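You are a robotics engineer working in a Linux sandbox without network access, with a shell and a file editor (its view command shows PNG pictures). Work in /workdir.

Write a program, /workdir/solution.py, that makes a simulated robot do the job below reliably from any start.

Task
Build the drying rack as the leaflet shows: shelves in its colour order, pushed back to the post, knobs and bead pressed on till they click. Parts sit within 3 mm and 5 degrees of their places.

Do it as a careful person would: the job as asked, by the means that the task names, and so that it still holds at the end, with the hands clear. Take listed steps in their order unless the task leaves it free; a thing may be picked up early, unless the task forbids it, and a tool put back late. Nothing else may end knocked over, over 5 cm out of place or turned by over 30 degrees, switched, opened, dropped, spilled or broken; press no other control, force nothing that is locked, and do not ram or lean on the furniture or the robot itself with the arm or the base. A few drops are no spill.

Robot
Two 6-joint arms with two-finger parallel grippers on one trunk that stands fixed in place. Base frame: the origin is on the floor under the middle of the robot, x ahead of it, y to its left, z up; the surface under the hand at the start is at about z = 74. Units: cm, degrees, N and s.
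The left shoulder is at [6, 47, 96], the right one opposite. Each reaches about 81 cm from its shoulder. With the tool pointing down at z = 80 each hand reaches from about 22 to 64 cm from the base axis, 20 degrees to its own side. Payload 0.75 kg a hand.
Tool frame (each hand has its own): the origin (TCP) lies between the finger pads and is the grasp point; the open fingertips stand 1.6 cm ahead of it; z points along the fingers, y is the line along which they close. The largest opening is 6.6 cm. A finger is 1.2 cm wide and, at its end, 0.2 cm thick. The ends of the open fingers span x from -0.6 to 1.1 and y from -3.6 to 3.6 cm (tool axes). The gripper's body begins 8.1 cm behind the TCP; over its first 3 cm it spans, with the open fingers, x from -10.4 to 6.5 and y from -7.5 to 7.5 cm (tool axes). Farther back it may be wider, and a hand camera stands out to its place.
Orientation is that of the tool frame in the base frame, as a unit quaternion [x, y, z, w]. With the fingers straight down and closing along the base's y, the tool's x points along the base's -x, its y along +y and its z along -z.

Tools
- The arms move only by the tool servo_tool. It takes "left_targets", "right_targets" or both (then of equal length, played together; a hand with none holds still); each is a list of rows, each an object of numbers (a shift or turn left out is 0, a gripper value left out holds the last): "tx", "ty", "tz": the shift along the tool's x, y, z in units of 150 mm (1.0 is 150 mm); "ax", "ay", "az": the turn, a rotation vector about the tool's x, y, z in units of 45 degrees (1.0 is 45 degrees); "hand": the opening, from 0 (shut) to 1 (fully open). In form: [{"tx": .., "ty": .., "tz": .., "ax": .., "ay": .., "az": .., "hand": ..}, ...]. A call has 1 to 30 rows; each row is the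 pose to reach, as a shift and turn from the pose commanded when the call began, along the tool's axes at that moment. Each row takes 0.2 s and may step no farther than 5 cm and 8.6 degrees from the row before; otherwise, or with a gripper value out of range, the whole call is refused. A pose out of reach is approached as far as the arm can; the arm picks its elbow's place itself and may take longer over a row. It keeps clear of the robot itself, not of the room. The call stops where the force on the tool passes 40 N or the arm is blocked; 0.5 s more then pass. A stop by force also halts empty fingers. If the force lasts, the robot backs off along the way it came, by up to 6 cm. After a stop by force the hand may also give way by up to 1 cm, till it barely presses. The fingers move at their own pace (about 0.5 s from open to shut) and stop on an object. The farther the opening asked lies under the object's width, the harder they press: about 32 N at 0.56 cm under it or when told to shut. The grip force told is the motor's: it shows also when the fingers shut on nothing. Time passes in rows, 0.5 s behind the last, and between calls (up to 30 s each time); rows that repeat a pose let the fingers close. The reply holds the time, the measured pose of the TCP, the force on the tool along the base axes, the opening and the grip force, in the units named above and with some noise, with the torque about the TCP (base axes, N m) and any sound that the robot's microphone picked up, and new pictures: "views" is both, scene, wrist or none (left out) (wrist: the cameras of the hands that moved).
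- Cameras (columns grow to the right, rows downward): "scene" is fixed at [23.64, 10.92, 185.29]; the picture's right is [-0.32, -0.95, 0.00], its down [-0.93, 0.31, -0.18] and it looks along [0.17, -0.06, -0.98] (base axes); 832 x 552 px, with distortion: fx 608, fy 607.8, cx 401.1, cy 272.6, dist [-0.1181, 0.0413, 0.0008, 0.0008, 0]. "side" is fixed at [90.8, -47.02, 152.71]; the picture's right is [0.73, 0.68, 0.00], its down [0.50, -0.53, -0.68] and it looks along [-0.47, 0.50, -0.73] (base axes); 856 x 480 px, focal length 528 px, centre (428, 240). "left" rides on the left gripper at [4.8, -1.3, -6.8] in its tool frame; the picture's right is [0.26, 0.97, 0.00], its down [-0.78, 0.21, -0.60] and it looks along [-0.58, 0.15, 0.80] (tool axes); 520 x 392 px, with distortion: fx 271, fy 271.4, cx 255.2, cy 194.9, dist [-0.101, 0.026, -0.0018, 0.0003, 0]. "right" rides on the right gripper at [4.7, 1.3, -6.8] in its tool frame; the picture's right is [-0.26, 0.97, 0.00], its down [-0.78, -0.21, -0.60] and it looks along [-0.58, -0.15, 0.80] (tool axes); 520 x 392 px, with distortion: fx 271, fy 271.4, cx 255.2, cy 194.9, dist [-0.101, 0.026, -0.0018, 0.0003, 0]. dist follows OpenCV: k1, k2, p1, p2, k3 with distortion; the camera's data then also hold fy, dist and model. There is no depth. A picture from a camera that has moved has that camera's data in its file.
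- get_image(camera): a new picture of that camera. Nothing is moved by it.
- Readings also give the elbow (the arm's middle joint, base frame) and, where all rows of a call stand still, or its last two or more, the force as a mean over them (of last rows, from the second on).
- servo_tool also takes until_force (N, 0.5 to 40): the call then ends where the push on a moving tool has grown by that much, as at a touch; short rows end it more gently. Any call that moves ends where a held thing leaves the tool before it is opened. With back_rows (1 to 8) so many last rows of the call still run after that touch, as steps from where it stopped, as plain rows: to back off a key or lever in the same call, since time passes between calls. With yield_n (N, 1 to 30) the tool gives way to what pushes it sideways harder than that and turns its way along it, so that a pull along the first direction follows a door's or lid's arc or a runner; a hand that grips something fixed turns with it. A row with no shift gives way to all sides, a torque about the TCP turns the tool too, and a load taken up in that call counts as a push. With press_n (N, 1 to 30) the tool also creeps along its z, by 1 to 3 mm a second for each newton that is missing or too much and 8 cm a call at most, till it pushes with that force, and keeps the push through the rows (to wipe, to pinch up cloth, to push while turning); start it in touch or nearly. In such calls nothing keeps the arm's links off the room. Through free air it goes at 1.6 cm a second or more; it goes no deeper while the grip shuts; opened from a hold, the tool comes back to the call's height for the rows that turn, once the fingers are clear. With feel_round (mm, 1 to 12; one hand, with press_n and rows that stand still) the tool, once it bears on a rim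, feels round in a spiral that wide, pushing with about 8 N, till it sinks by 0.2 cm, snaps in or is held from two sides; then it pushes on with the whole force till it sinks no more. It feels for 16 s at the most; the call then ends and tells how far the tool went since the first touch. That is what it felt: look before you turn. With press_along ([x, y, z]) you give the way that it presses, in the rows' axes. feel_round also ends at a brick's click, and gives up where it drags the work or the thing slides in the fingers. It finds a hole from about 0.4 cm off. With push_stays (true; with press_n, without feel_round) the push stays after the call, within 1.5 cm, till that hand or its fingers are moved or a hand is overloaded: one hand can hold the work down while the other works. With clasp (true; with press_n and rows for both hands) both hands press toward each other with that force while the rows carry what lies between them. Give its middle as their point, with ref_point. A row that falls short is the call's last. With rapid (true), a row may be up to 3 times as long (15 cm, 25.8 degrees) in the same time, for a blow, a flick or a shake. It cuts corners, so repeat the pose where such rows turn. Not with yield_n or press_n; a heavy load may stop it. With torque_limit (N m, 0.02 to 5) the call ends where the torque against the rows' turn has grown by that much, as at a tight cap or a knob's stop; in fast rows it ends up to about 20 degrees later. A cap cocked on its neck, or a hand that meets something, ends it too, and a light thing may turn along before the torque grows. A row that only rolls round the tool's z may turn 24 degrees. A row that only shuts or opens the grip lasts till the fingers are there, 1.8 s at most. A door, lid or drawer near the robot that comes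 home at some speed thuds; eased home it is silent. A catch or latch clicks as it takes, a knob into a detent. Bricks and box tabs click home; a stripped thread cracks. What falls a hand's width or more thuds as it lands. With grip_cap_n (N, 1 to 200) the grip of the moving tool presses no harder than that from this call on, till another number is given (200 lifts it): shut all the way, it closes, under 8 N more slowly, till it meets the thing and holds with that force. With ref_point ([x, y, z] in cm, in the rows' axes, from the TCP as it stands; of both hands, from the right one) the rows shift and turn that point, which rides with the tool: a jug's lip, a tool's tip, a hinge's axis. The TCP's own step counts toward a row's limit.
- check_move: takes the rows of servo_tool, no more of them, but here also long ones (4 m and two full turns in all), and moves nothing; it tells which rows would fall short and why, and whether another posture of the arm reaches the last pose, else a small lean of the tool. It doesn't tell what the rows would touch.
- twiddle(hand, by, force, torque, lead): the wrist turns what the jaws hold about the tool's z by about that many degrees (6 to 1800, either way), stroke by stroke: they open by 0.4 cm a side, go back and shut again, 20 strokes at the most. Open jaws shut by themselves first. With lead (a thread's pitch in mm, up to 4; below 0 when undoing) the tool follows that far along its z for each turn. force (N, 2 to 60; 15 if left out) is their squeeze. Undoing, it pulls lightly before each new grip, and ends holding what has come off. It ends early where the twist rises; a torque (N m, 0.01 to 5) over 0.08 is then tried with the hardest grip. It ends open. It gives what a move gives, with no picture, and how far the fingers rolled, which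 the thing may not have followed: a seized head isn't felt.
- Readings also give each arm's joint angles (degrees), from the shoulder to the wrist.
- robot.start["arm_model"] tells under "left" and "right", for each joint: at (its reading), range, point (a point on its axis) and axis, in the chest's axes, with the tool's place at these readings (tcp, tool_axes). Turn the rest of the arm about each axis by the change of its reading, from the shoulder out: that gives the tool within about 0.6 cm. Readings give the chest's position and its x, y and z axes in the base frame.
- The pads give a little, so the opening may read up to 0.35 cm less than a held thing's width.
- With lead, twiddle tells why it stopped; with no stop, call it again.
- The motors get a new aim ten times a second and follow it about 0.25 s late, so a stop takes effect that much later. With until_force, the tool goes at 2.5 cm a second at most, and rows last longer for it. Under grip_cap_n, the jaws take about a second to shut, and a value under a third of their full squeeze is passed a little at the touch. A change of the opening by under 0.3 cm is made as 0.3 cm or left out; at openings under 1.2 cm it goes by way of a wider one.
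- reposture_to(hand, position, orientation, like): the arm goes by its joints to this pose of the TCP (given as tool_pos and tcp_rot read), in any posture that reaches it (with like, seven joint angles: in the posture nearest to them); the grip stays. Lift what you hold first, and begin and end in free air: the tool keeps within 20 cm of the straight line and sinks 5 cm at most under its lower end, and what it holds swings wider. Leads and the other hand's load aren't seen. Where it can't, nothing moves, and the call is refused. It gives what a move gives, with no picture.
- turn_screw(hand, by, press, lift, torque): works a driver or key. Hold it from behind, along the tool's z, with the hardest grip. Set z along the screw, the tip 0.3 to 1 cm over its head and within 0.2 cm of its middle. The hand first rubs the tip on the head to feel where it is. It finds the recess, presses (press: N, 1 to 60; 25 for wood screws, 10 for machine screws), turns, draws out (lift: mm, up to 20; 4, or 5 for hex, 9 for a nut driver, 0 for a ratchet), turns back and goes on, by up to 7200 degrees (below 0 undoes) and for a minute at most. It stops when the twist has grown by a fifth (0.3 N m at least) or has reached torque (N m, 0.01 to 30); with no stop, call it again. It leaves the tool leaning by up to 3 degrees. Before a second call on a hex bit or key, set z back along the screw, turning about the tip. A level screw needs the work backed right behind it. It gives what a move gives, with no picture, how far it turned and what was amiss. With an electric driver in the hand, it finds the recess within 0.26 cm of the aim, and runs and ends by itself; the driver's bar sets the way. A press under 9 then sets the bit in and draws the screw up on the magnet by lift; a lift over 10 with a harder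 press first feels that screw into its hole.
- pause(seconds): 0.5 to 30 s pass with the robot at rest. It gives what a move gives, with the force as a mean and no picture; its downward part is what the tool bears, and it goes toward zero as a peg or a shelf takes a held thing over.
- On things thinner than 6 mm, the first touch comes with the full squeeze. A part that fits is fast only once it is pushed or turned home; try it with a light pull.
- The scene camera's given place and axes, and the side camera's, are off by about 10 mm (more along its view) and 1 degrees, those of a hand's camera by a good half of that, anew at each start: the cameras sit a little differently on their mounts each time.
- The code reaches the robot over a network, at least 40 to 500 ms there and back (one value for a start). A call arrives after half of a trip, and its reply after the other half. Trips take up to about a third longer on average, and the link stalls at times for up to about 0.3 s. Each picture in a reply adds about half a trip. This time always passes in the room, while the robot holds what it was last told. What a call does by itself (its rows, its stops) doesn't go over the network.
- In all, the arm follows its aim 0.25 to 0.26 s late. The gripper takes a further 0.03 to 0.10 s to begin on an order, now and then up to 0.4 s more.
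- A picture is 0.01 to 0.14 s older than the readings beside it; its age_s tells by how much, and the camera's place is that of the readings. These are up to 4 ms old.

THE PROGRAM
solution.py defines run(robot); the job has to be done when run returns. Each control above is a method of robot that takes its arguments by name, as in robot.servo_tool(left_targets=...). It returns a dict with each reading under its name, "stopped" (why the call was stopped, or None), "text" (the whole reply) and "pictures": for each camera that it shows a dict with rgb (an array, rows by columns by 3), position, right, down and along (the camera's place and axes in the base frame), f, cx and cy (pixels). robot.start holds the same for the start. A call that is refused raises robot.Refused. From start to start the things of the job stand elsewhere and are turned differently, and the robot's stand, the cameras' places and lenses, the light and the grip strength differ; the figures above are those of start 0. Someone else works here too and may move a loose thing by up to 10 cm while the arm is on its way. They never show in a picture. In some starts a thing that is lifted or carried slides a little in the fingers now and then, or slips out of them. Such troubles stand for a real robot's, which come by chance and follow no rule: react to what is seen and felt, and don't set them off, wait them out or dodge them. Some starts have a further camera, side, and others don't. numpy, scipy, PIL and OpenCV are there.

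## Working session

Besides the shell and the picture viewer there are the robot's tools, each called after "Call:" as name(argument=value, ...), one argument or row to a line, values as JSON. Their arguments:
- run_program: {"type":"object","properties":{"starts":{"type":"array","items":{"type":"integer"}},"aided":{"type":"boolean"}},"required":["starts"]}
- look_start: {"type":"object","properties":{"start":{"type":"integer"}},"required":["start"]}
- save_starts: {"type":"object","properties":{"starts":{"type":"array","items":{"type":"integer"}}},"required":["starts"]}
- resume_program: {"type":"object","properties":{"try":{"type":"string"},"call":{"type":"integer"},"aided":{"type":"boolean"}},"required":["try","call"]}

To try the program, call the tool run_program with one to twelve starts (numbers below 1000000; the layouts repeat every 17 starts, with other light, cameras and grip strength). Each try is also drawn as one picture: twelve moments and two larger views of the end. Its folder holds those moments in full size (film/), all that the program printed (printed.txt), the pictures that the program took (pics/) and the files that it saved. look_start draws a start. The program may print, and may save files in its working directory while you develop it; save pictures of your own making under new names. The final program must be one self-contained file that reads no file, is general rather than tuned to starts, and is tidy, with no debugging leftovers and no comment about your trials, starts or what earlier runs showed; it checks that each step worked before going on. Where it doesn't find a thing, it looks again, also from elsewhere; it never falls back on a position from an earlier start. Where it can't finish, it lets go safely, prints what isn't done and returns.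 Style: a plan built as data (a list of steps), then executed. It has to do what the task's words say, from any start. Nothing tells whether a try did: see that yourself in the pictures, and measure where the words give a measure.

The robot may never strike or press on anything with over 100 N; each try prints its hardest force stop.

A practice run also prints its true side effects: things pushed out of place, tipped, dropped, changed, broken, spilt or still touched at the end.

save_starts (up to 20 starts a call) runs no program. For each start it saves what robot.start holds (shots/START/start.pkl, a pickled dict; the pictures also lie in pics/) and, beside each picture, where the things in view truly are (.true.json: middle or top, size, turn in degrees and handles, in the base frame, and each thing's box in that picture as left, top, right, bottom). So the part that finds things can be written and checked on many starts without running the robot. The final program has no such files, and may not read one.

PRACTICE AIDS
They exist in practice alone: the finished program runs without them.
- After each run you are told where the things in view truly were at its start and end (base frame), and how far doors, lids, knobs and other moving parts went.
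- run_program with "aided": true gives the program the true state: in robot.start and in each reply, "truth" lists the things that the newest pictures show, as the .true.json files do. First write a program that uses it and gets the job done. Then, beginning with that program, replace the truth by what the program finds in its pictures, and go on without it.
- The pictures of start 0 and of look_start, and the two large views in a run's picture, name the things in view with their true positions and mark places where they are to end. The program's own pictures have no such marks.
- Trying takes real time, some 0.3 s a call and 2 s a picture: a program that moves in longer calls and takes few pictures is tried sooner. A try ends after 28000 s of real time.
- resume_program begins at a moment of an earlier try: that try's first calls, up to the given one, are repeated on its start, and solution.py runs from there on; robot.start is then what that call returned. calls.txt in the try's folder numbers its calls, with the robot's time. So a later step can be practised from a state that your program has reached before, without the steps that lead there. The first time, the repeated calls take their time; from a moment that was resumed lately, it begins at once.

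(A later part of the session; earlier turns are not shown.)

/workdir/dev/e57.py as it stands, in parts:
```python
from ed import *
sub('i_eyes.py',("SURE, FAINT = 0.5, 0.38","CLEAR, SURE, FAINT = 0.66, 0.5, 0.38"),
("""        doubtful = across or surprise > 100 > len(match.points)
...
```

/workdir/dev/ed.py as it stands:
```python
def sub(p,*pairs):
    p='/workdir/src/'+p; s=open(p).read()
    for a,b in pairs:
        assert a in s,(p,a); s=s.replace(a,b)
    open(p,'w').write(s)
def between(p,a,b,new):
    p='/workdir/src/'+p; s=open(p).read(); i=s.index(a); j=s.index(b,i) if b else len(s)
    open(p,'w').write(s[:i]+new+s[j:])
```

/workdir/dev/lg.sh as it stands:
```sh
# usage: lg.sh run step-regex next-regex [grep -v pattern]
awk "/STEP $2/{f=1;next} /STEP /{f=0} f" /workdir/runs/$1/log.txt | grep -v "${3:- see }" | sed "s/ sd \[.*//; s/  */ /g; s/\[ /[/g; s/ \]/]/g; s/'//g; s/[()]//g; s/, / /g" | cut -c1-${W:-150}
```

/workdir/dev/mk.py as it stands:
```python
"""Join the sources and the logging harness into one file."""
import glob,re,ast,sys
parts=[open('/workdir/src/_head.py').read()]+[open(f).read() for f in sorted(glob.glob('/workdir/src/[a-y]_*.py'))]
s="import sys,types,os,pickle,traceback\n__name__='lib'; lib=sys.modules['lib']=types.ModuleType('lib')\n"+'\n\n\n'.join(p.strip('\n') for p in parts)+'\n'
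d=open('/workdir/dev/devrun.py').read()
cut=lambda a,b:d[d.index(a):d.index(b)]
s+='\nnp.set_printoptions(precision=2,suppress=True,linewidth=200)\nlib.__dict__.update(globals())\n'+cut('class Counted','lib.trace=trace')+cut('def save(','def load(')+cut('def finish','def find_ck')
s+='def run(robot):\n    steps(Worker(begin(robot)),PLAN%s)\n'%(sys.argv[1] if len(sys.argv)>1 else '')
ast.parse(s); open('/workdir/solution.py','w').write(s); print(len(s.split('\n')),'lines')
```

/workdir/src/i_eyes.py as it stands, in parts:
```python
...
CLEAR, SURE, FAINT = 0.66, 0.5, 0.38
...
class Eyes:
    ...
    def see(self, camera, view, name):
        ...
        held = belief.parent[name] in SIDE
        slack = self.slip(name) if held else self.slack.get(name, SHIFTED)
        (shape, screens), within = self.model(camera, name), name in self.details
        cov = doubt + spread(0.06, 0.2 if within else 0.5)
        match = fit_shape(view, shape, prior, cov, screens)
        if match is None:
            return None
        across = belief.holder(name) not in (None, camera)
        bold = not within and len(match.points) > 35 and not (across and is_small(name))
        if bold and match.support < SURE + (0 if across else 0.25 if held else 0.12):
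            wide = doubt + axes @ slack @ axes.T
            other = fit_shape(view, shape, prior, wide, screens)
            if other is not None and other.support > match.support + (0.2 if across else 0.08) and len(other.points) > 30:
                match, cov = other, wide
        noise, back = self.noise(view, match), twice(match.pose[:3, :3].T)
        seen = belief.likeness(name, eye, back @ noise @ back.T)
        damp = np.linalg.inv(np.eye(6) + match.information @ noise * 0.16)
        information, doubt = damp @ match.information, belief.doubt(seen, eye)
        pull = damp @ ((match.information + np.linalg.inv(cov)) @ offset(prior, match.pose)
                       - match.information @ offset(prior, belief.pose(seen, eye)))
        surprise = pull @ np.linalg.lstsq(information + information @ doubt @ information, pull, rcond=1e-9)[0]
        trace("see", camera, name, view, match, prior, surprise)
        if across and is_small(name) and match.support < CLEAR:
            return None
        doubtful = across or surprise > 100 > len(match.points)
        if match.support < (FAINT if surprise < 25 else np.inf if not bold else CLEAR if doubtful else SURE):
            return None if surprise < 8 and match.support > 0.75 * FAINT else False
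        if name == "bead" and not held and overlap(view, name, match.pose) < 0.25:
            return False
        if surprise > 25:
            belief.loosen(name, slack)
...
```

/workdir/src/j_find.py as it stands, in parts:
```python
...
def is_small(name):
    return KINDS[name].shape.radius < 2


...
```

```bash
cd /workdir; grep -n "def is_small" -A3 src/*.py; cat src/n_job.py; cd dev; cat > e59.py <<'E'
from ed import *
sub('i_eyes.py',("""        bold = not within and len(match.points) > 35 and not (across and is_small(name))
""","""        speck = across and not within and is_small(name)
        bold = not within and not speck and len(match.points) > 35
"""),("if across and is_small(name) and match.support < CLEAR:","if speck and match.support < CLEAR:"))
E
python e59.py; cd ..; rm -rf src_bak_059 runs/059_*; cp -r src src_bak_060; cd dev; python mk.py
```

```text
src/j_find.py:28:def is_small(name):
src/j_find.py-29-    return KINDS[name].shape.radius < 2
src/j_find.py-30-
src/j_find.py-31-
# ------------------------------------------------------------------- the job

ATTEMPTS = 10


class Worker(Builder):
    """Carries out steps, and after a trouble gets to where the step can be tried again."""

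    def perform(self, step):
        """Try a step until it is done; the last trouble is returned if it cannot be."""
        trouble, self.latest = None, None
        for attempt in range(ATTEMPTS):
            try:
                if trouble:
                    self.recover(trouble, attempt)
                step.action(self, *step.arguments)
                return None
            except Trouble as new:
                trouble = new
                print("%s: %s" % (step.text, trouble))
                trace("trouble", trouble)
        return trouble

    def recover(self, trouble, attempt):
        """Free the hands, and find again what has fallen or been moved. Every third time, start with a new hold."""
        if isinstance(trouble, Missing):
            self.lost.add(trouble.name)
        if self.latest and attempt > 1:
            self.failed.append(self.latest)
        if attempt > 2:
            self.clutter = Boxes.of()
        for hand in self.free_hands(np.zeros(3)):
            self.venture(self.retreat, hand)
        for hold in list(self.holds.values()):
            self.rescue(hold, hold.name not in SOCKETS and (attempt % 3 == 0 or bool(self.lost - {"base"})))
        if self.lost:
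            self.lost.update(self.review())
        for name in sorted(self.lost, key=lambda name: (name not in BOARDS, name != "base")):
            self.find(name)
            self.lost.remove(name)

    def retreat(self, hand):
        """Draw an empty hand back from whatever it is close to."""
        if self.space(hand, self.arms.opening[hand]).room([self.arms.posture(hand)])[0] < 1.0:
            self.arms.grip(hand, self.arms.opening[hand] + 0.6)
            self.arms.line(hand, backed(self.arms.tool(hand), HOVER * 0.75), 1.0, free=False)
        self.arms.grip(hand, OPEN)

    def rescue(self, hold, put_down):
        """See what has become of a held thing, draw it out of its seat, and put it down if that is wanted."""
        name, hand, belief = hold.name, hold.hand, self.belief
        if name in self.clicked:
            return self.leave(hold, [hand], True)
        gone = self.arms.grip(hand, 0) < min(0.5, hold.grip.width - 0.4)
        if gone or name == "base":
            inside = self.engaged and self.short(hold) < self.seats[name].gates[0].short
            self.engaged = None
            self.let_go(hold, self.seats[name].parent if inside else None)
            self.arms.grip(hand, OPEN)
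            self.lost.add(name)
            return
        if self.engaged:
            self.engaged = None
            self.draw_out(hold)
        belief.loosen(name, self.eyes.slip(name) * 2)
        if not self.eyes.look(hand, name) or put_down:
            self.put_aside(hold)

    @staticmethod
    def venture(action, *arguments):
        """Do something that can be done without."""
        try:
            action(*arguments)
        except Trouble as trouble:
            print("while getting clear: %s" % trouble)

    def give_up(self):
        """Let go safely, and take the hands away."""
        for hold in list(self.holds.values()):
            self.venture(self.rescue, hold, True)
        for hand in self.free_hands(np.zeros(3)):
            self.venture(self.retreat, hand)
            self.venture(self.rest, hand, ASIDE)


@dataclass
class Step:
    text: str
    action: object
    arguments: tuple = ()


PLAN = [
    Step("look over the table", Worker.survey),
    Step("read the leaflet", Worker.take_order),
    Step("set the base straight", Worker.square_base),
    *[Step("fit the " + name, Worker.fit, (name,)) for name in (*PANELS, "post")],
    Step("push the base back", Worker.push_base),
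    *[Step("fit the " + name, Worker.fit, (name,)) for name in ("yoke", "rod")],
    Step("press the bead on", Worker.fit_bead),
    Step("make room for the shelves", Worker.push_base),
    *[step for level in range(len(RAILS)) for step in (Step("slide shelf %d in" % (level + 1), Worker.fit_shelf, (level,)),
                                                       Step("press knob %d on" % (level + 1), Worker.fit_knob, (level,)),
                                                       Step("check the rack up to shelf %d" % (level + 1), Worker.check, (level,)))],
    Step("take the hands away", Worker.stand_aside),
]


def run(robot):
    worker = Worker(robot)
    for number, step in enumerate(PLAN):
        if worker.perform(step):
            worker.give_up()
            print("Not done: " + "; ".join(left.text for left in PLAN[number:]))
            return
    print("The rack is built.")
3469 lines
```

Call:
run_program(
  starts=[172,173],
)

```text
start 172: the program ran to its end; ended at 1108 s after 893 calls; force stops 0; side effects: none; picture: runs/060_start172/film.png
truly, at the start (base frame, cm): rack base middle [44.8, 6.2, 75.0], turned 25.0 degrees; side panel middle [54.0, 48.1, 85.4], turned -90.0 degrees; side panel middle [54.0, -34.1, 85.4], turned 90.0 degrees; stop post middle [50.5, 24.5, 82.1], turned -90.0 degrees; yoke middle [56.8, -20.0, 76.0], turned -90.0 degrees; handle rod middle [57.1, 32.9, 76.1], turned 0.0 degrees; slatted shelf middle [37.2, 28.7, 75.5], turned -90.0 degrees; slatted shelf middle [37.2, -29.3, 75.5], turned -90.0 degrees; slatted shelf middle [37.0, 47.7, 75.5], turned -29.0 degrees; slatted shelf middle [37.2, -14.7, 75.5], turned -90.0 degrees; end bead middle [50.1, -10.5, 75.7], turned -180.0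 degrees; shelf knob middle [62.2, 39.1, 75.0], turned 90.0 degrees; shelf knob middle [50.0, -18.0, 75.5], turned 90.0 degrees; shelf knob middle [51.4, 39.9, 75.5], turned -62.0 degrees; shelf knob middle [48.9, -23.8, 75.5], turned 118.0 degrees; rack board middle [44.0, -22.0, 75.1], turned -90.0 degrees
truly, at the end (base frame, cm): rack base middle [45.1, 4.3, 75.0], turned -82.0 degrees; side panel middle [43.5, 9.9, 85.1], turned -82.0 degrees; side panel middle [45.2, -1.4, 85.1], turned 98.0 degrees; stop post middle [50.7, 5.2, 81.7], turned -158.0 degrees; yoke middle [44.4, 4.2, 91.5], turned -82.0 degrees; handle rod middle [44.3, 4.4, 94.1], turned 8.0 degrees; slatted shelf middle [42.2, 3.9, 78.1], turned -81.0 degrees; slatted shelf middle [42.1, 4.0, 81.6], turned -82.0 degrees; slatted shelf middle [42.0, 4.0, 85.1], turned -81.0 degrees; slatted shelf middle [42.1, 4.0, 88.6], turned -82.0 degrees; end bead middle [45.5, -3.7, 94.1], turned -172.0 degrees; shelf knob middle [35.7, 2.9, 79.0], turned 132.0 degrees; shelf knob middle [35.7, 3.0, 82.5], turned 8.0 degrees; shelf knob middle [35.6, 3.0, 86.0], turned 11.0 degrees; shelf knob middle [35.7, 3.0, 89.5], turned -110.0 degrees

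start 173: the program ran to its end; ended at 1222 s after 851 calls; force stops 0; side effects: none; picture: runs/060_start173/film.png
truly, at the start (base frame, cm): rack base middle [46.5, 12.6, 75.0], turned 178.0 degrees; side panel middle [54.0, 53.1, 85.4], turned -90.0 degrees; side panel middle [54.0, -29.1, 85.4], turned 90.0 degrees; stop post middle [50.5, 29.5, 82.1], turned -90.0 degrees; yoke middle [56.8, -15.0, 76.0], turned -90.0 degrees; handle rod middle [57.1, 37.9, 76.1], turned 0.0 degrees; slatted shelf middle [37.2, 33.7, 75.5], turned -90.0 degrees; slatted shelf middle [37.2, -24.3, 75.5], turned -90.0 degrees; slatted shelf middle [36.0, 56.8, 75.5], turned 91.0 degrees; slatted shelf middle [36.6, -4.9, 75.5], turned -178.0 degrees; end bead middle [50.2, -5.5, 75.7], turned -180.0 degrees; shelf knob middle [63.2, 36.9, 74.9], turned 53.0 degrees; shelf knob middle [53.9, -1.3, 75.3], turned -67.0 degrees; shelf knob middle [76.9, 51.4, 74.9], turned -135.0 degrees; shelf knob middle [55.1, -34.6, 74.9], turned 7.0 degrees; rack board middle [44.0, -17.0, 75.1], turned -90.0 degrees
truly, at the end (base frame, cm): rack base middle [45.3, 8.8, 75.0], turned -84.0 degrees; side panel middle [43.9, 14.3, 85.1], turned -84.0 degrees; side panel middle [45.1, 3.0, 85.1], turned 96.0 degrees; stop post middle [51.0, 9.4, 81.7], turned -28.0 degrees; yoke middle [44.5, 8.7, 91.5], turned -84.0 degrees; handle rod middle [44.5, 8.8, 94.1], turned 6.0 degrees; slatted shelf middle [42.3, 8.4, 78.1], turned -84.0 degrees; slatted shelf middle [42.3, 8.5, 81.6], turned -84.0 degrees; slatted shelf middle [42.5, 8.5, 85.1], turned -84.0 degrees; slatted shelf middle [42.4, 8.5, 88.6], turned -84.0 degrees; end bead middle [45.4, 0.6, 94.1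], turned -174.0 degrees; shelf knob middle [35.8, 7.8, 79.0], turned 122.0 degrees; shelf knob middle [35.8, 7.8, 82.5], turned -95.0 degrees; shelf knob middle [36.0, 7.8, 86.0], turned -111.0 degrees; shelf knob middle [35.9, 7.8, 89.5], turned 159.0 degrees
press knob 2 on: no clear way for the right arm
```

```bash
cd /workdir; diff -r src src_bak_060 && echo same; python dev/summ.py runs/060_* | cut -c1-220; W=150 bash dev/lg.sh 060_start173 "green knob" | grep -B8 -A8 TROUBLE; sed -n 85,132p src/k_hands.py
```

```text
same
060_start172 bead@264 111s pe2 w3 po3 N14 snap; blueS@347 65s gr2; blueK@399 114s gr3 pe2 w1 N10 snap
060_start173 bead@264 117s pe2 w1 po3 N14 snap; blueS@341 75s gr2; greenK@497 79s w1 N8 T:no clear way for the right arm,snap; redS@674 98s gr2
 499 743.6 note fits [0.89 0.69 0.85 0.89 0.91 0.88 0.82 0.83 0.84 0.81 0.61 0.63 0.71 0.72 0.69 0.7 0.63 0.63 0.8]
 499 743.6 hole green knob 1.11 slant 0.85
 499 743.6 note lie 0 lead 0.08 slant 0.85
 499 743.6 note choice green knob right cost 1.1 grip 9 stops 2
 504 753.8 TROUBLE no clear way for the right arm
 508 758.7 note choice green knob right cost 6.1 grip 10 stops 2
 514 769.9 miss take [0.12 0.06 0.14]
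 516 772.2 note grip green knob 1.96 for 2.10 force 33.0
 525 790.2 nose 3.11 [0.31 -0.03 0.] [-0.19 -1.37 0.04] [0.4 0.1 2.7] lean 0.02
 525 790.2 note peck green knob 1.0 [0. 0.] mouth [-0. 0. 0.01]
 528 793.5 nose 1.66 [0.24 -0.03 0.] [0.31 -0.77 -0.01] [-0.4 -0.4 2.7] lean 0.04
 529 796.3 nose 0.63 [0.01 -0.09 0.] [-0.05 0.26 -0.04] [-0.4 0.4 2.8] lean 0.04
 531 796.3 nose 0.83 [0.05 -0. 0.] [-3.93 -0.52 -0.2] [-0.4 0.4 2.8] lean -0.26
    def space(self, hand, opening, touch=(), without=(), more=(), alone=False):
        """What the arm has to keep clear of; alone leaves out the other arm and what either holds."""
        lying = [n for n in self.things() if not self.belief.holder(n) and n not in (*touch, *without)]
        obstacles = self.fixed + [self.clutter] + [self.boxes(n) for n in lying] + list(more) + ([] if alone else [self.arm(OTHER[hand])])
        load = [] if alone else [self.boxes(n, hand) for n in self.held(hand)]
        return Space(hand, opening, obstacles, [self.boxes(n) for n in touch], Boxes.join(load) if load else None)

    def go(self, hand, q, opening=None):
        """Take the arm to a posture along a clear route."""
        if q is None:
            raise Trouble("out of the %s arm's reach" % hand)
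        start = self.arms.posture(hand)
        if joint_way(start, q) < 0.5 and opening is None:
            return
        width = max(self.arms.opening[hand], opening or 0)

        def plan():
            apart = arm_boxes(hand, q, width).room(self.arm(OTHER[hand])).min() > 0.8
            return self.space(hand, width).route(start, q) if apart else None

        route = plan()
        if route is None and not self.held(OTHER[hand]) and not self.resting(OTHER[hand]):
            self.rest(OTHER[hand])
            route = plan()
        if route is None:
            raise NoWay("no clear way for the %s arm" % hand)
        self.arms.follow(hand, route, opening, 0.8 if self.held(hand) else 1.2)

    def travel(self, hand, goal, opening=None):
        self.go(hand, posture(hand, goal), opening)

    def rest(self, hand, where=REST):
        self.go(hand, where * [-SIDE[hand], 1, 1, 1, 1, 1])

    def resting(self, hand):
        return any(joint_way(self.arms.posture(hand), q * [-SIDE[hand], 1, 1, 1, 1, 1]) < 4 for q in (REST, ASIDE))

    def sweep(self, hand, poses, opening):
        """The room that an arm takes up at some tool poses."""
        postures = [posture(hand, T) for T in poses]
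        return Boxes.join([arm_boxes(hand, q, opening) for q in postures if q is not None])

    def make_way(self, hand, poses):
        """Put the other arm to rest if it stands where this one is to work."""
        if not self.held(OTHER[hand]) and self.arm(OTHER[hand]).room(self.sweep(hand, poses, OPEN)).min() < 2.5:
            self.rest(OTHER[hand])

    def viewpoints(self, hand, points, far, way=None, avoid=(), screens=(), shun=()):
```

Call:
run_program(
  starts=[174,175,176,177,178,179,180,181,182,183,184,185],
)

```text
start 174: the program ran to its end; ended at 1112 s after 814 calls; force stops 0; side effects: none; picture: runs/061_start174/film.png
truly, at the start (base frame, cm): rack base middle [40.5, 7.5, 75.0], turned 22.0 degrees; side panel middle [49.0, 48.1, 85.4], turned -90.0 degrees; side panel middle [49.0, -34.1, 85.4], turned 90.0 degrees; stop post middle [45.5, 24.5, 82.1], turned -90.0 degrees; yoke middle [51.8, -20.0, 76.0], turned -90.0 degrees; handle rod middle [52.1, 32.9, 76.1], turned 0.0 degrees; slatted shelf middle [32.2, 28.7, 75.5], turned -90.0 degrees; slatted shelf middle [34.0, -40.3, 75.4], turned -23.0 degrees; slatted shelf middle [29.5, 52.5, 75.5], turned 176.0 degrees; slatted shelf middle [28.5, -13.2, 75.5], turned -4.0 degrees; end bead middle [45.1, -10.5, 75.7], turned -180.0 degrees; shelf knob middle [63.3, 38.9, 74.9], turned 38.0 degrees; shelf knob middle [37.7, -19.1, 75.5], turned 104.0 degrees; shelf knob middle [68.9, 32.5, 74.9], turned 83.0 degrees; shelf knob middle [31.0, -28.2, 75.5], turned 166.0 degrees; rack board middle [39.0, -22.0, 75.1], turned -90.0 degrees
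truly, at the end (base frame, cm): rack base middle [45.4, 5.3, 75.0], turned -73.0 degrees; side panel middle [43.0, 10.5, 85.1], turned -73.0 degrees; side panel middle [46.4, -0.4, 85.1], turned 107.0 degrees; stop post middle [50.9, 7.0, 81.7], turned -120.0 degrees; yoke middle [44.7, 5.0, 91.4], turned -73.0 degrees; handle rod middle [44.6, 5.2, 94.1], turned 17.0 degrees; slatted shelf middle [42.6, 4.4, 78.1], turned -73.0 degrees; slatted shelf middle [42.6, 4.4, 81.6], turned -73.0 degrees; slatted shelf middle [42.6, 4.4, 85.1], turned -74.0 degrees; slatted shelf middle [42.7, 4.6, 88.6], turned -73.0 degrees; end bead middle [47.0, -2.6, 94.1], turned -163.0 degrees; shelf knob middle [36.4, 2.4, 79.0], turned 10.0 degrees; shelf knob middle [36.4, 2.5, 82.5], turned -20.0 degrees; shelf knob middle [36.3, 2.6, 86.0], turned 142.0 degrees; shelf knob middle [36.5, 2.6, 89.5], turned -49.0 degrees; rack board middle [38.9, -22.0, 75.1], turned -90.0 degrees

start 175: the program ran to its end; ended at 1308 s after 948 calls; force stops 0; side effects: none; picture: runs/061_start175/film.png
truly, at the start (base frame, cm): rack base middle [46.0, -8.6, 75.0], turned -116.0 degrees; side panel middle [53.6, 32.9, 85.4], turned -88.0 degrees; side panel middle [54.0, -49.1, 85.4], turned 90.0 degrees; stop post middle [50.8, 9.2, 82.1], turned -88.0 degrees; yoke middle [56.8, -35.0, 76.0], turned -90.0 degrees; handle rod middle [57.1, 17.8, 76.1], turned 2.0 degrees; slatted shelf middle [37.4, 13.1, 75.5], turned -88.0 degrees; slatted shelf middle [40.1, -48.3, 75.5], turned -176.0 degrees; slatted shelf middle [37.3, 31.8, 75.5], turned -95.0 degrees; slatted shelf middle [37.2, -29.7, 75.5], turned -90.0 degrees; end bead middle [50.2, -25.5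, 75.7], turned -180.0 degrees; shelf knob middle [51.5, 26.5, 75.5], turned 163.0 degrees; shelf knob middle [55.0, -22.8, 75.5], turned -125.0 degrees; shelf knob middle [67.2, 24.3, 74.9], turned -119.0 degrees; shelf knob middle [53.3, -54.0, 74.9], turned 22.0 degrees; rack board middle [43.9, 20.5, 75.1], turned -88.0 degrees
truly, at the end (base frame, cm): rack base middle [46.7, -8.1, 75.0], turned -90.0 degrees; side panel middle [46.0, -2.4, 85.1], turned -90.0 degrees; side panel middle [46.0, -13.8, 85.1], turned 90.0 degrees; stop post middle [52.5, -8.0, 81.7], turned -42.0 degrees; yoke middle [46.0, -8.1, 91.4], turned 90.0 degrees; handle rod middle [45.9, -7.9, 94.1], turned 0.0 degrees; slatted shelf middle [43.6, -8.0, 78.1], turned -91.0 degrees; slatted shelf middle [43.9, -8.1, 81.6], turned -90.0 degrees; slatted shelf middle [43.6, -8.1, 85.1], turned -90.0 degrees; slatted shelf middle [43.6, -8.0, 88.6], turned -91.0 degrees; end bead middle [45.9, -16.1, 94.1], turned -179.0 degrees; shelf knob middle [37.1, -7.9, 79.0], turned 68.0 degrees; shelf knob middle [37.4, -8.1, 82.5], turned -171.0 degrees; shelf knob middle [37.1, -8.1, 86.0], turned -155.0 degrees; shelf knob middle [37.1, -7.9, 89.5], turned 32.0 degrees

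start 176: the program ran to its end; ended at 1336 s after 825 calls; force stops 0; side effects: none; picture: runs/061_start176/film.png
truly, at the start (base frame, cm): rack base middle [49.5, -9.5, 75.0], turned 179.0 degrees; side panel middle [54.0, 33.1, 85.4], turned -90.0 degrees; side panel middle [54.0, -49.1, 85.4], turned 90.0 degrees; stop post middle [50.5, 9.5, 82.1], turned -90.0 degrees; yoke middle [56.8, -35.0, 76.0], turned -90.0 degrees; handle rod middle [57.1, 17.9, 76.1], turned 0.0 degrees; slatted shelf middle [34.4, 12.6, 75.5], turned -171.0 degrees; slatted shelf middle [39.9, -53.1, 75.5], turned 176.0 degrees; slatted shelf middle [37.0, 34.0, 75.5], turned -166.0 degrees; slatted shelf middle [37.2, -29.7, 75.5], turned -90.0 degrees; end bead middle [50.2, -25.5, 75.7], turned -180.0 degrees; shelf knob middle [53.1, 21.9, 75.5], turned -84.0 degrees; shelf knob middle [34.6, -17.9, 74.9], turned 59.0 degrees; shelf knob middle [61.6, 18.5, 75.2], turned -117.0 degrees; shelf knob middle [48.4, -37.0, 75.5], turned 33.0 degrees; rack board middle [44.0, 21.0, 75.1], turned -90.0 degrees
truly, at the end (base frame, cm): rack base middle [46.0, -6.5, 75.0], turned -91.0 degrees; side panel middle [45.3, -0.8, 85.1], turned -91.0 degrees; side panel middle [45.2, -12.2, 85.1], turned 89.0 degrees; stop post middle [51.8, -6.6, 81.7], turned -46.0 degrees; yoke middle [45.3, -6.5, 91.4], turned 89.0 degrees; handle rod middle [45.3, -6.3, 94.1], turned -1.0 degrees; slatted shelf middle [43.1, -6.4, 78.2], turned -91.0 degrees; slatted shelf middle [43.2, -6.5, 81.7], turned -91.0 degrees; slatted shelf middle [43.2, -6.4, 85.2], turned -92.0 degrees; slatted shelf middle [43.1, -6.4, 88.7], turned -93.0 degrees; end bead middle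 [45.2, -14.5, 94.1], turned 179.0 degrees; shelf knob middle [36.5, -6.3, 79.0], turned -147.0 degrees; shelf knob middle [36.7, -6.4, 82.5], turned -45.0 degrees; shelf knob middle [36.7, -6.2, 86.0], turned -150.0 degrees; shelf knob middle [36.5, -6.1, 89.5], turned -114.0 degrees
slide shelf 1 in: the move was hindered: stopped in row 6 (left hand): the held thing left the tool; the commanded pose is now the measured one

start 177: the program ran to its end; ended at 1336 s after 931 calls; force stops 0; side effects: none; picture: runs/061_start177/film.png
truly, at the start (base frame, cm): rack base middle [54.6, -2.6, 75.0], turned -92.0 degrees; side panel middle [54.6, 39.6, 85.4], turned -88.0 degrees; side panel middle [54.0, -44.1, 85.4], turned 90.0 degrees; stop post middle [52.0, 15.9, 82.1], turned -88.0 degrees; yoke middle [56.8, -30.0, 76.0], turned -90.0 degrees; handle rod middle [58.3, 24.5, 76.1], turned 2.0 degrees; slatted shelf middle [35.2, 14.3, 75.5], turned -3.0 degrees; slatted shelf middle [38.8, -42.9, 75.5], turned -157.0 degrees; slatted shelf middle [38.6, 34.7, 75.5], turned 148.0 degrees; slatted shelf middle [37.2, -24.7, 75.5], turned -90.0 degrees; end bead middle [50.1, -20.5, 75.7], turned -180.0 degrees; shelf knob middle [52.6, 27.7, 75.5], turned -98.0 degrees; shelf knob middle [50.3, -16.0, 75.2], turned -6.0 degrees; shelf knob middle [58.6, 36.1, 75.5], turned -66.0 degrees; shelf knob middle [50.0, -36.0, 75.5], turned 90.0 degrees; rack board middle [44.0, -32.0, 75.1], turned -90.0 degrees
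truly, at the end (base frame, cm): rack base middle [45.6, 0.7, 75.0], turned -82.0 degrees; side panel middle [44.1, 6.3, 85.1], turned -82.0 degrees; side panel middle [45.7, -5.0, 85.1], turned 98.0 degrees; stop post middle [51.3, 1.6, 81.7], turned -138.0 degrees; yoke middle [44.9, 0.6, 91.4], turned -82.0 degrees; handle rod middle [44.8, 0.8, 94.1], turned 8.0 degrees; slatted shelf middle [42.6, 0.3, 78.1], turned -81.0 degrees; slatted shelf middle [42.7, 0.3, 81.6], turned -81.0 degrees; slatted shelf middle [42.4, 0.3, 85.1], turned -82.0 degrees; slatted shelf middle [42.5, 0.4, 88.6], turned -82.0 degrees; end bead middle [46.0, -7.3, 94.1], turned -171.0 degrees; shelf knob middle [36.2, -0.7, 79.0], turned 32.0 degrees; shelf knob middle [36.3, -0.6, 82.5], turned -97.0 degrees; shelf knob middle [36.0, -0.6, 86.0], turned -5.0 degrees; shelf knob middle [36.1, -0.6, 89.5], turned 3.0 degrees

start 178: the program ran to its end; ended at 1893 s after 1033 calls; force stops 0; side effects: none; picture: runs/061_start178/film.png
truly, at the start (base frame, cm): rack base middle [47.0, 5.0, 75.0], turned 7.0 degrees; side panel middle [49.0, 48.1, 85.4], turned -90.0 degrees; side panel middle [49.0, -34.1, 85.4], turned 90.0 degrees; stop post middle [45.5, 24.5, 82.1], turned -90.0 degrees; yoke middle [51.8, -20.0, 76.0], turned -90.0 degrees; handle rod middle [52.1, 32.9, 76.1], turned 0.0 degrees; slatted shelf middle [32.2, 28.7, 75.5], turned -90.0 degrees; slatted shelf middle [32.2, -29.3, 75.5], turned -90.0 degrees; slatted shelf middle [32.2, 43.3, 75.5], turned -90.0 degrees; slatted shelf middle [32.2, -14.7, 75.5], turned -90.0 degrees; end bead middle [45.1, -10.5, 75.7], turned -180.0 degrees; shelf knob middle [56.4, 37.0, 75.2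], turned 108.0 degrees; shelf knob middle [45.0, -18.0, 75.5], turned 90.0 degrees; shelf knob middle [71.3, 35.4, 74.9], turned -176.0 degrees; shelf knob middle [43.5, -21.9, 75.5], turned 147.0 degrees; rack board middle [39.0, 36.0, 75.1], turned -90.0 degrees
truly, at the end (base frame, cm): rack base middle [44.9, 4.5, 75.0], turned -89.0 degrees; side panel middle [44.0, 10.3, 85.1], turned -89.0 degrees; side panel middle [44.3, -1.2, 85.1], turned 92.0 degrees; stop post middle [50.6, 4.7, 81.7], turned -145.0 degrees; yoke middle [44.2, 4.5, 91.4], turned -89.0 degrees; handle rod middle [44.1, 4.8, 94.1], turned -179.0 degrees; slatted shelf middle [41.9, 4.4, 78.2], turned -89.0 degrees; slatted shelf middle [41.9, 4.4, 81.7], turned -88.0 degrees; slatted shelf middle [41.9, 4.4, 85.2], turned -87.0 degrees; slatted shelf middle [41.9, 4.5, 88.7], turned -89.0 degrees; end bead middle [44.4, -3.5, 94.1], turned -178.0 degrees; shelf knob middle [35.4, 4.3, 79.0], turned 120.0 degrees; shelf knob middle [35.4, 4.2, 82.5], turned -44.0 degrees; shelf knob middle [35.3, 4.1, 86.0], turned 176.0 degrees; shelf knob middle [35.4, 4.3, 89.5], turned -55.0 degrees; rack board middle [38.9, -22.0, 75.1], turned -90.0 degrees
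press knob 4 on: the red knob has not clicked

start 179: the program ran to its end; ended at 1351 s after 946 calls; force stops 0; side effects: none; picture: runs/061_start179/film.png
truly, at the start (base frame, cm): rack base middle [41.2, -5.2, 75.0], turned 16.0 degrees; side panel middle [49.0, 38.1, 85.4], turned -90.0 degrees; side panel middle [49.0, -44.1, 85.4], turned 90.0 degrees; stop post middle [45.5, 14.5, 82.1], turned -90.0 degrees; yoke middle [51.8, -30.0, 76.0], turned -90.0 degrees; handle rod middle [52.1, 22.9, 76.1], turned 0.0 degrees; slatted shelf middle [32.2, 18.7, 75.5], turned -90.0 degrees; slatted shelf middle [31.5, -40.8, 75.5], turned -166.0 degrees; slatted shelf middle [31.5, 39.2, 75.5], turned -159.0 degrees; slatted shelf middle [32.2, -24.7, 75.5], turned -90.0 degrees; end bead middle [45.2, -20.5, 75.7], turned -180.0 degrees; shelf knob middle [48.1, 29.5, 75.5], turned 117.0 degrees; shelf knob middle [43.1, -27.6, 75.5], turned -152.0 degrees; shelf knob middle [56.3, 12.9, 75.2], turned -53.0 degrees; shelf knob middle [43.1, -48.7, 74.9], turned -56.0 degrees; rack board middle [39.0, -32.0, 75.1], turned -90.0 degrees
truly, at the end (base frame, cm): rack base middle [44.7, -0.3, 75.0], turned -81.0 degrees; side panel middle [43.0, 5.2, 85.1], turned -81.0 degrees; side panel middle [44.8, -6.1, 85.1], turned 99.0 degrees; stop post middle [50.3, 0.6, 81.7], turned -137.0 degrees; yoke middle [44.0, -0.4, 91.4], turned 99.0 degrees; handle rod middle [43.9, -0.2, 94.1], turned -171.0 degrees; slatted shelf middle [41.6, -0.7, 78.1], turned -81.0 degrees; slatted shelf middle [41.7, -0.8, 81.6], turned -81.0 degrees; slatted shelf middle [41.6, -0.8, 85.1], turned -82.0 degrees; slatted shelf middle [41.9, -0.7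, 88.6], turned -82.0 degrees; end bead middle [45.2, -8.3, 94.1], turned -171.0 degrees; shelf knob middle [35.1, -1.7, 79.0], turned -68.0 degrees; shelf knob middle [35.3, -1.8, 82.5], turned 84.0 degrees; shelf knob middle [35.1, -1.7, 86.0], turned -76.0 degrees; shelf knob middle [35.4, -1.6, 89.5], turned 131.0 degrees

start 180: the program ran to its end; ended at 1344 s after 887 calls; force stops 0; side effects: none; picture: runs/061_start180/film.png
truly, at the start (base frame, cm): rack base middle [52.6, -4.9, 75.0], turned 10.0 degrees; side panel middle [54.0, 38.1, 85.4], turned -90.0 degrees; side panel middle [54.0, -44.1, 85.4], turned 90.0 degrees; stop post middle [50.5, 14.5, 82.1], turned -90.0 degrees; yoke middle [56.8, -30.0, 76.0], turned -90.0 degrees; handle rod middle [57.1, 22.9, 76.1], turned 0.0 degrees; slatted shelf middle [40.2, 17.3, 75.5], turned -171.0 degrees; slatted shelf middle [37.2, -39.3, 75.5], turned -90.0 degrees; slatted shelf middle [37.2, 33.3, 75.5], turned -90.0 degrees; slatted shelf middle [37.2, -24.7, 75.5], turned -90.0 degrees; end bead middle [50.1, -20.5, 75.7], turned -180.0 degrees; shelf knob middle [61.9, 33.8, 74.9], turned 72.0 degrees; shelf knob middle [64.1, -19.3, 74.9], turned 2.0 degrees; shelf knob middle [52.5, 18.4, 75.5], turned 52.0 degrees; shelf knob middle [40.4, -49.7, 74.9], turned 127.0 degrees; rack board middle [44.0, -32.0, 75.1], turned -90.0 degrees
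truly, at the end (base frame, cm): rack base middle [45.2, -0.4, 75.0], turned -81.0 degrees; side panel middle [43.5, 5.1, 85.1], turned -81.0 degrees; side panel middle [45.4, -6.2, 85.2], turned 99.0 degrees; stop post middle [50.9, 0.6, 81.7], turned -130.0 degrees; yoke middle [44.4, -0.6, 91.4], turned -81.0 degrees; handle rod middle [44.4, -0.4, 94.1], turned -170.0 degrees; slatted shelf middle [42.3, -0.9, 78.2], turned -80.0 degrees; slatted shelf middle [42.3, -0.9, 81.7], turned -81.0 degrees; slatted shelf middle [42.1, -0.9, 85.2], turned -81.0 degrees; slatted shelf middle [42.2, -0.9, 88.7], turned -82.0 degrees; end bead middle [45.8, -8.5, 94.1], turned -170.0 degrees; shelf knob middle [35.8, -2.1, 79.0], turned 82.0 degrees; shelf knob middle [35.9, -1.9, 82.5], turned 74.0 degrees; shelf knob middle [35.7, -1.9, 86.0], turned 124.0 degrees; shelf knob middle [35.7, -1.9, 89.5], turned 81.0 degrees

start 181: the program ran to its end; ended at 183 s after 107 calls; force stops 0; side effects: none; picture: runs/061_start181/film.png
truly, at the start (base frame, cm): rack base middle [43.4, 7.0, 75.0], turned 160.0 degrees; side panel middle [49.0, 48.1, 85.4], turned -90.0 degrees; side panel middle [49.0, -34.1, 85.4], turned 90.0 degrees; stop post middle [45.5, 24.5, 82.1], turned -90.0 degrees; yoke middle [51.8, -20.0, 76.0], turned -90.0 degrees; handle rod middle [52.1, 32.9, 76.1], turned 0.0 degrees; slatted shelf middle [32.2, 28.7, 75.5], turned -90.0 degrees; slatted shelf middle [34.2, -38.2, 75.5], turned -3.0 degrees; slatted shelf middle [32.2, 43.3, 75.5], turned -90.0 degrees; slatted shelf middle [32.2, -14.7, 75.5], turned -90.0 degrees; end bead middle [45.1, -10.5, 75.7], turned -180.0 degrees; shelf knob middle [47.4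, 38.0, 75.5], turned -103.0 degrees; shelf knob middle [54.0, -7.3, 75.5], turned -46.0 degrees; shelf knob middle [72.5, 32.2, 74.9], turned 45.0 degrees; shelf knob middle [38.9, -25.0, 75.5], turned -81.0 degrees; rack board middle [39.0, 36.0, 75.1], turned -90.0 degrees
truly, at the end (base frame, cm): rack base middle [40.8, 4.7, 75.0], turned -85.0 degrees; side panel middle [48.5, 31.8, 76.8], turned 15.0 degrees; side panel middle [49.0, -34.1, 85.4], turned 90.0 degrees; stop post middle [45.5, 24.5, 82.1], turned -90.0 degrees; yoke middle [51.8, -20.0, 76.0], turned -90.0 degrees; handle rod middle [52.0, 32.8, 76.1], turned 1.0 degrees; slatted shelf middle [32.2, 28.7, 75.5], turned -90.0 degrees; slatted shelf middle [34.2, -38.2, 75.5], turned -3.0 degrees; slatted shelf middle [32.2, 43.3, 75.5], turned -90.0 degrees; slatted shelf middle [32.2, -14.7, 75.5], turned -90.0 degrees; end bead middle [45.1, -10.5, 75.7], turned -180.0 degrees; shelf knob middle [54.0, -7.3, 75.5], turned -46.0 degrees; shelf knob middle [72.5, 32.2, 74.9], turned 45.0 degrees; shelf knob middle [38.9, -25.0, 75.5], turned -81.0 degrees; rack board middle [39.0, -22.0, 75.1], turned -90.0 degrees
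fit the left panel: the move was hindered: stopped in row 6 (left hand): the held thing left the tool; the commanded pose is now the measured one
fit the left panel: the left panel cannot be found
fit the left panel: there is no room for the base
fit the left panel: there is no room for the base
fit the left panel: there is no room for the base
fit the left panel: there is no room for the base
fit the left panel: there is no room for the base
fit the left panel: there is no room for the base
fit the left panel: there is no room for the base
fit the left panel: there is no room for the base
failed fit the left panel

start 182: the program ran to its end; ended at 1049 s after 783 calls; force stops 0; side effects: none; picture: runs/061_start182/film.png
truly, at the start (base frame, cm): rack base middle [55.7, -1.0, 75.0], turned -92.0 degrees; side panel middle [54.3, 38.0, 85.4], turned -88.0 degrees; side panel middle [53.2, -44.5, 85.4], turned 90.0 degrees; stop post middle [51.4, 14.3, 82.1], turned -88.0 degrees; yoke middle [56.0, -30.4, 76.0], turned -90.0 degrees; handle rod middle [57.7, 22.9, 76.1], turned 2.0 degrees; slatted shelf middle [38.0, 18.2, 75.5], turned -88.0 degrees; slatted shelf middle [36.4, -39.8, 75.5], turned -90.0 degrees; slatted shelf middle [38.5, 36.3, 75.5], turned -148.0 degrees; slatted shelf middle [34.9, -20.5, 75.5], turned 1.0 degrees; end bead middle [49.3, -20.9, 75.7], turned -180.0 degrees; shelf knob middle [59.1, 11.1, 75.5], turned -125.0 degrees; shelf knob middle [43.8, -21.2, 75.5], turned -125.0 degrees; shelf knob middle [75.3, 36.0, 74.9], turned -13.0 degrees; shelf knob middle [49.4, -39.6, 75.5], turned 121.0 degrees; rack board middle [44.6, 25.7, 75.1], turned -88.0 degrees
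truly, at the end (base frame, cm): rack base middle [47.9, -0.4, 75.0], turned -89.0 degrees; side panel middle [47.0, 5.2, 85.1], turned -89.0 degrees; side panel middle [47.2, -6.1, 85.1], turned 91.0 degrees; stop post middle [53.6, -0.3, 81.7], turned -137.0 degrees; yoke middle [47.1, -0.4, 91.4], turned -89.0 degrees; handle rod middle [47.1, -0.3, 94.1], turned -179.0 degrees; slatted shelf middle [44.9, -0.5, 78.1], turned -89.0 degrees; slatted shelf middle [45.0, -0.5, 81.6], turned -88.0 degrees; slatted shelf middle [44.9, -0.5, 85.1], turned -88.0 degrees; slatted shelf middle [44.7, -0.5, 88.6], turned -88.0 degrees; end bead middle [47.3, -8.5, 94.1], turned -179.0 degrees; shelf knob middle [38.4, -0.7, 79.0], turned -56.0 degrees; shelf knob middle [38.4, -0.7, 82.5], turned 100.0 degrees; shelf knob middle [38.4, -0.7, 86.0], turned 3.0 degrees; shelf knob middle [38.2, -0.7, 89.5], turned -91.0 degrees

start 183: the program ran to its end; ended at 1236 s after 891 calls; force stops 0; side effects: none; picture: runs/061_start183/film.png
truly, at the start (base frame, cm): rack base middle [50.4, -1.1, 75.0], turned -80.0 degrees; side panel middle [54.0, 38.1, 85.4], turned -90.0 degrees; side panel middle [54.0, -44.1, 85.4], turned 90.0 degrees; stop post middle [50.5, 14.5, 82.1], turned -90.0 degrees; yoke middle [56.8, -30.0, 76.0], turned -90.0 degrees; handle rod middle [57.1, 22.9, 76.1], turned 0.0 degrees; slatted shelf middle [37.2, 18.7, 75.5], turned -90.0 degrees; slatted shelf middle [36.1, -47.6, 75.5], turned 164.0 degrees; slatted shelf middle [36.7, 37.4, 75.5], turned -10.0 degrees; slatted shelf middle [37.5, -21.4, 75.5], turned 96.0 degrees; end bead middle [50.1, -20.5, 75.7], turned -180.0 degrees; shelf knob middle [58.7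, 34.6, 75.5], turned -99.0 degrees; shelf knob middle [49.3, -25.0, 75.5], turned -65.0 degrees; shelf knob middle [51.6, 33.8, 75.5], turned -142.0 degrees; shelf knob middle [48.4, -37.5, 75.5], turned -13.0 degrees; rack board middle [44.0, 26.0, 75.1], turned -90.0 degrees
truly, at the end (base frame, cm): rack base middle [47.2, 0.0, 75.0], turned -89.0 degrees; side panel middle [46.4, 5.7, 85.1], turned -89.0 degrees; side panel middle [46.6, -5.7, 85.1], turned 91.0 degrees; stop post middle [52.9, 0.1, 81.7], turned -114.0 degrees; yoke middle [46.5, 0.0, 91.4], turned -89.0 degrees; handle rod middle [46.5, 0.1, 94.1], turned 1.0 degrees; slatted shelf middle [44.1, 0.0, 78.1], turned -90.0 degrees; slatted shelf middle [44.3, 0.0, 81.6], turned -89.0 degrees; slatted shelf middle [44.2, 0.0, 85.1], turned -90.0 degrees; slatted shelf middle [44.1, 0.0, 88.6], turned -90.0 degrees; end bead middle [46.6, -8.1, 94.1], turned 1.0 degrees; shelf knob middle [37.6, 0.0, 79.0], turned 173.0 degrees; shelf knob middle [37.8, -0.2, 82.5], turned -169.0 degrees; shelf knob middle [37.7, 0.0, 86.0], turned 39.0 degrees; shelf knob middle [37.6, 0.0, 89.5], turned -130.0 degrees
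set the base straight: the base is not where it was
press the bead on: the bead is not between the fingers as it should be
slide shelf 2 in: the move was hindered: stopped in row 5 (right hand): the held thing left the tool; the commanded pose is now the measured one

start 184: the program ran to its end; ended at 1260 s after 737 calls; force stops 0; side effects: none; picture: runs/061_start184/film.png
truly, at the start (base frame, cm): rack base middle [45.8, -9.8, 75.0], turned 0.0 degrees; side panel middle [49.0, 33.1, 85.4], turned -90.0 degrees; side panel middle [49.0, -49.1, 85.4], turned 90.0 degrees; stop post middle [45.5, 9.5, 82.1], turned -90.0 degrees; yoke middle [51.8, -35.0, 76.0], turned -90.0 degrees; handle rod middle [52.1, 17.9, 76.1], turned 0.0 degrees; slatted shelf middle [32.2, 13.7, 75.5], turned -90.0 degrees; slatted shelf middle [28.8, -41.7, 75.5], turned 175.0 degrees; slatted shelf middle [34.6, 35.9, 75.6], turned -16.0 degrees; slatted shelf middle [29.1, -18.8, 75.4], turned -179.0 degrees; end bead middle [45.1, -25.5, 75.7], turned -180.0 degrees; shelf knob middle [66.1, 19.4, 74.9], turned 2.0 degrees; shelf knob middle [39.7, -29.3, 75.5], turned 130.0 degrees; shelf knob middle [71.7, 21.1, 74.9], turned 59.0 degrees; shelf knob middle [40.8, -53.1, 74.9], turned -37.0 degrees; rack board middle [39.0, 21.0, 75.1], turned -90.0 degrees
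truly, at the end (base frame, cm): rack base middle [46.4, -5.9, 75.0], turned -111.0 degrees; side panel middle [47.7, -0.3, 85.2], turned -111.0 degrees; side panel middle [43.6, -11.0, 85.1], turned 69.0 degrees; stop post middle [51.7, -8.0, 81.7], turned -10.0 degrees; yoke middle [45.6, -5.7, 91.4], turned 69.0 degrees; handle rod middle [45.7, -5.4, 94.1], turned -21.0 degrees; slatted shelf middle [43.6, -4.9, 78.2], turned -111.0 degrees; slatted shelf middle [43.7, -4.8, 81.7], turned -111.0 degrees; slatted shelf middle [43.7, -4.8, 85.2], turned -112.0 degrees; slatted shelf middle [43.6, -4.9, 88.7], turned -110.0 degrees; end bead middle [42.8, -13.1, 94.1], turned 159.0 degrees; shelf knob middle [37.5, -2.5, 79.0], turned 13.0 degrees; shelf knob middle [37.6, -2.5, 82.5], turned -24.0 degrees; shelf knob middle [37.7, -2.4, 86.0], turned 7.0 degrees; shelf knob middle [37.4, -2.7, 89.5], turned 65.0 degrees; rack board middle [39.0, 21.0, 75.1], turned -90.0 degrees
press knob 3 on: the yellow knob is not between the fingers as it should be

start 185: the program ran to its end; ended at 1213 s after 924 calls; force stops 0; side effects: none; picture: runs/061_start185/film.png
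truly, at the start (base frame, cm): rack base middle [49.6, -3.4, 75.0], turned -90.0 degrees; side panel middle [49.0, 38.1, 85.4], turned -90.0 degrees; side panel middle [49.0, -44.1, 85.4], turned 90.0 degrees; stop post middle [45.5, 14.5, 82.1], turned -90.0 degrees; yoke middle [51.8, -30.0, 76.0], turned -90.0 degrees; handle rod middle [52.1, 22.9, 76.1], turned 0.0 degrees; slatted shelf middle [32.2, 18.7, 75.5], turned -90.0 degrees; slatted shelf middle [32.2, -39.3, 75.5], turned -90.0 degrees; slatted shelf middle [31.0, 40.8, 75.5], turned 169.0 degrees; slatted shelf middle [32.2, -24.7, 75.5], turned -90.0 degrees; end bead middle [45.2, -20.5, 75.7], turned -180.0 degrees; shelf knob middle [46.1, 18.3, 75.5], turned 1.0 degrees; shelf knob middle [34.8, -12.9, 74.9], turned -35.0 degrees; shelf knob middle [58.1, 26.3, 74.9], turned 79.0 degrees; shelf knob middle [45.0, -36.0, 75.5], turned 90.0 degrees; rack board middle [39.0, -32.0, 75.1], turned -90.0 degrees
truly, at the end (base frame, cm): rack base middle [45.4, 0.1, 75.0], turned -81.0 degrees; side panel middle [43.8, 5.7, 85.1], turned -81.0 degrees; side panel middle [45.5, -5.6, 85.1], turned 99.0 degrees; stop post middle [51.0, 1.0, 81.7], turned -132.0 degrees; yoke middle [44.6, 0.0, 91.4], turned 99.0 degrees; handle rod middle [44.6, 0.2, 94.1], turned -171.0 degrees; slatted shelf middle [42.4, -0.3, 78.1], turned -82.0 degrees; slatted shelf middle [42.4, -0.3, 81.6], turned -81.0 degrees; slatted shelf middle [42.5, -0.3, 85.1], turned -81.0 degrees; slatted shelf middle [42.4, -0.4, 88.6], turned -81.0 degrees; end bead middle [45.8, -8.0, 94.1], turned -171.0 degrees; shelf knob middle [35.9, -1.2, 79.0], turned 71.0 degrees; shelf knob middle [36.0, -1.4, 82.5], turned -114.0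 degrees; shelf knob middle [36.1, -1.3, 86.0], turned 41.0 degrees; shelf knob middle [36.0, -1.4, 89.5], turned 31.0 degrees; rack board middle [39.1, 26.0, 75.1], turned -90.0 degrees
```

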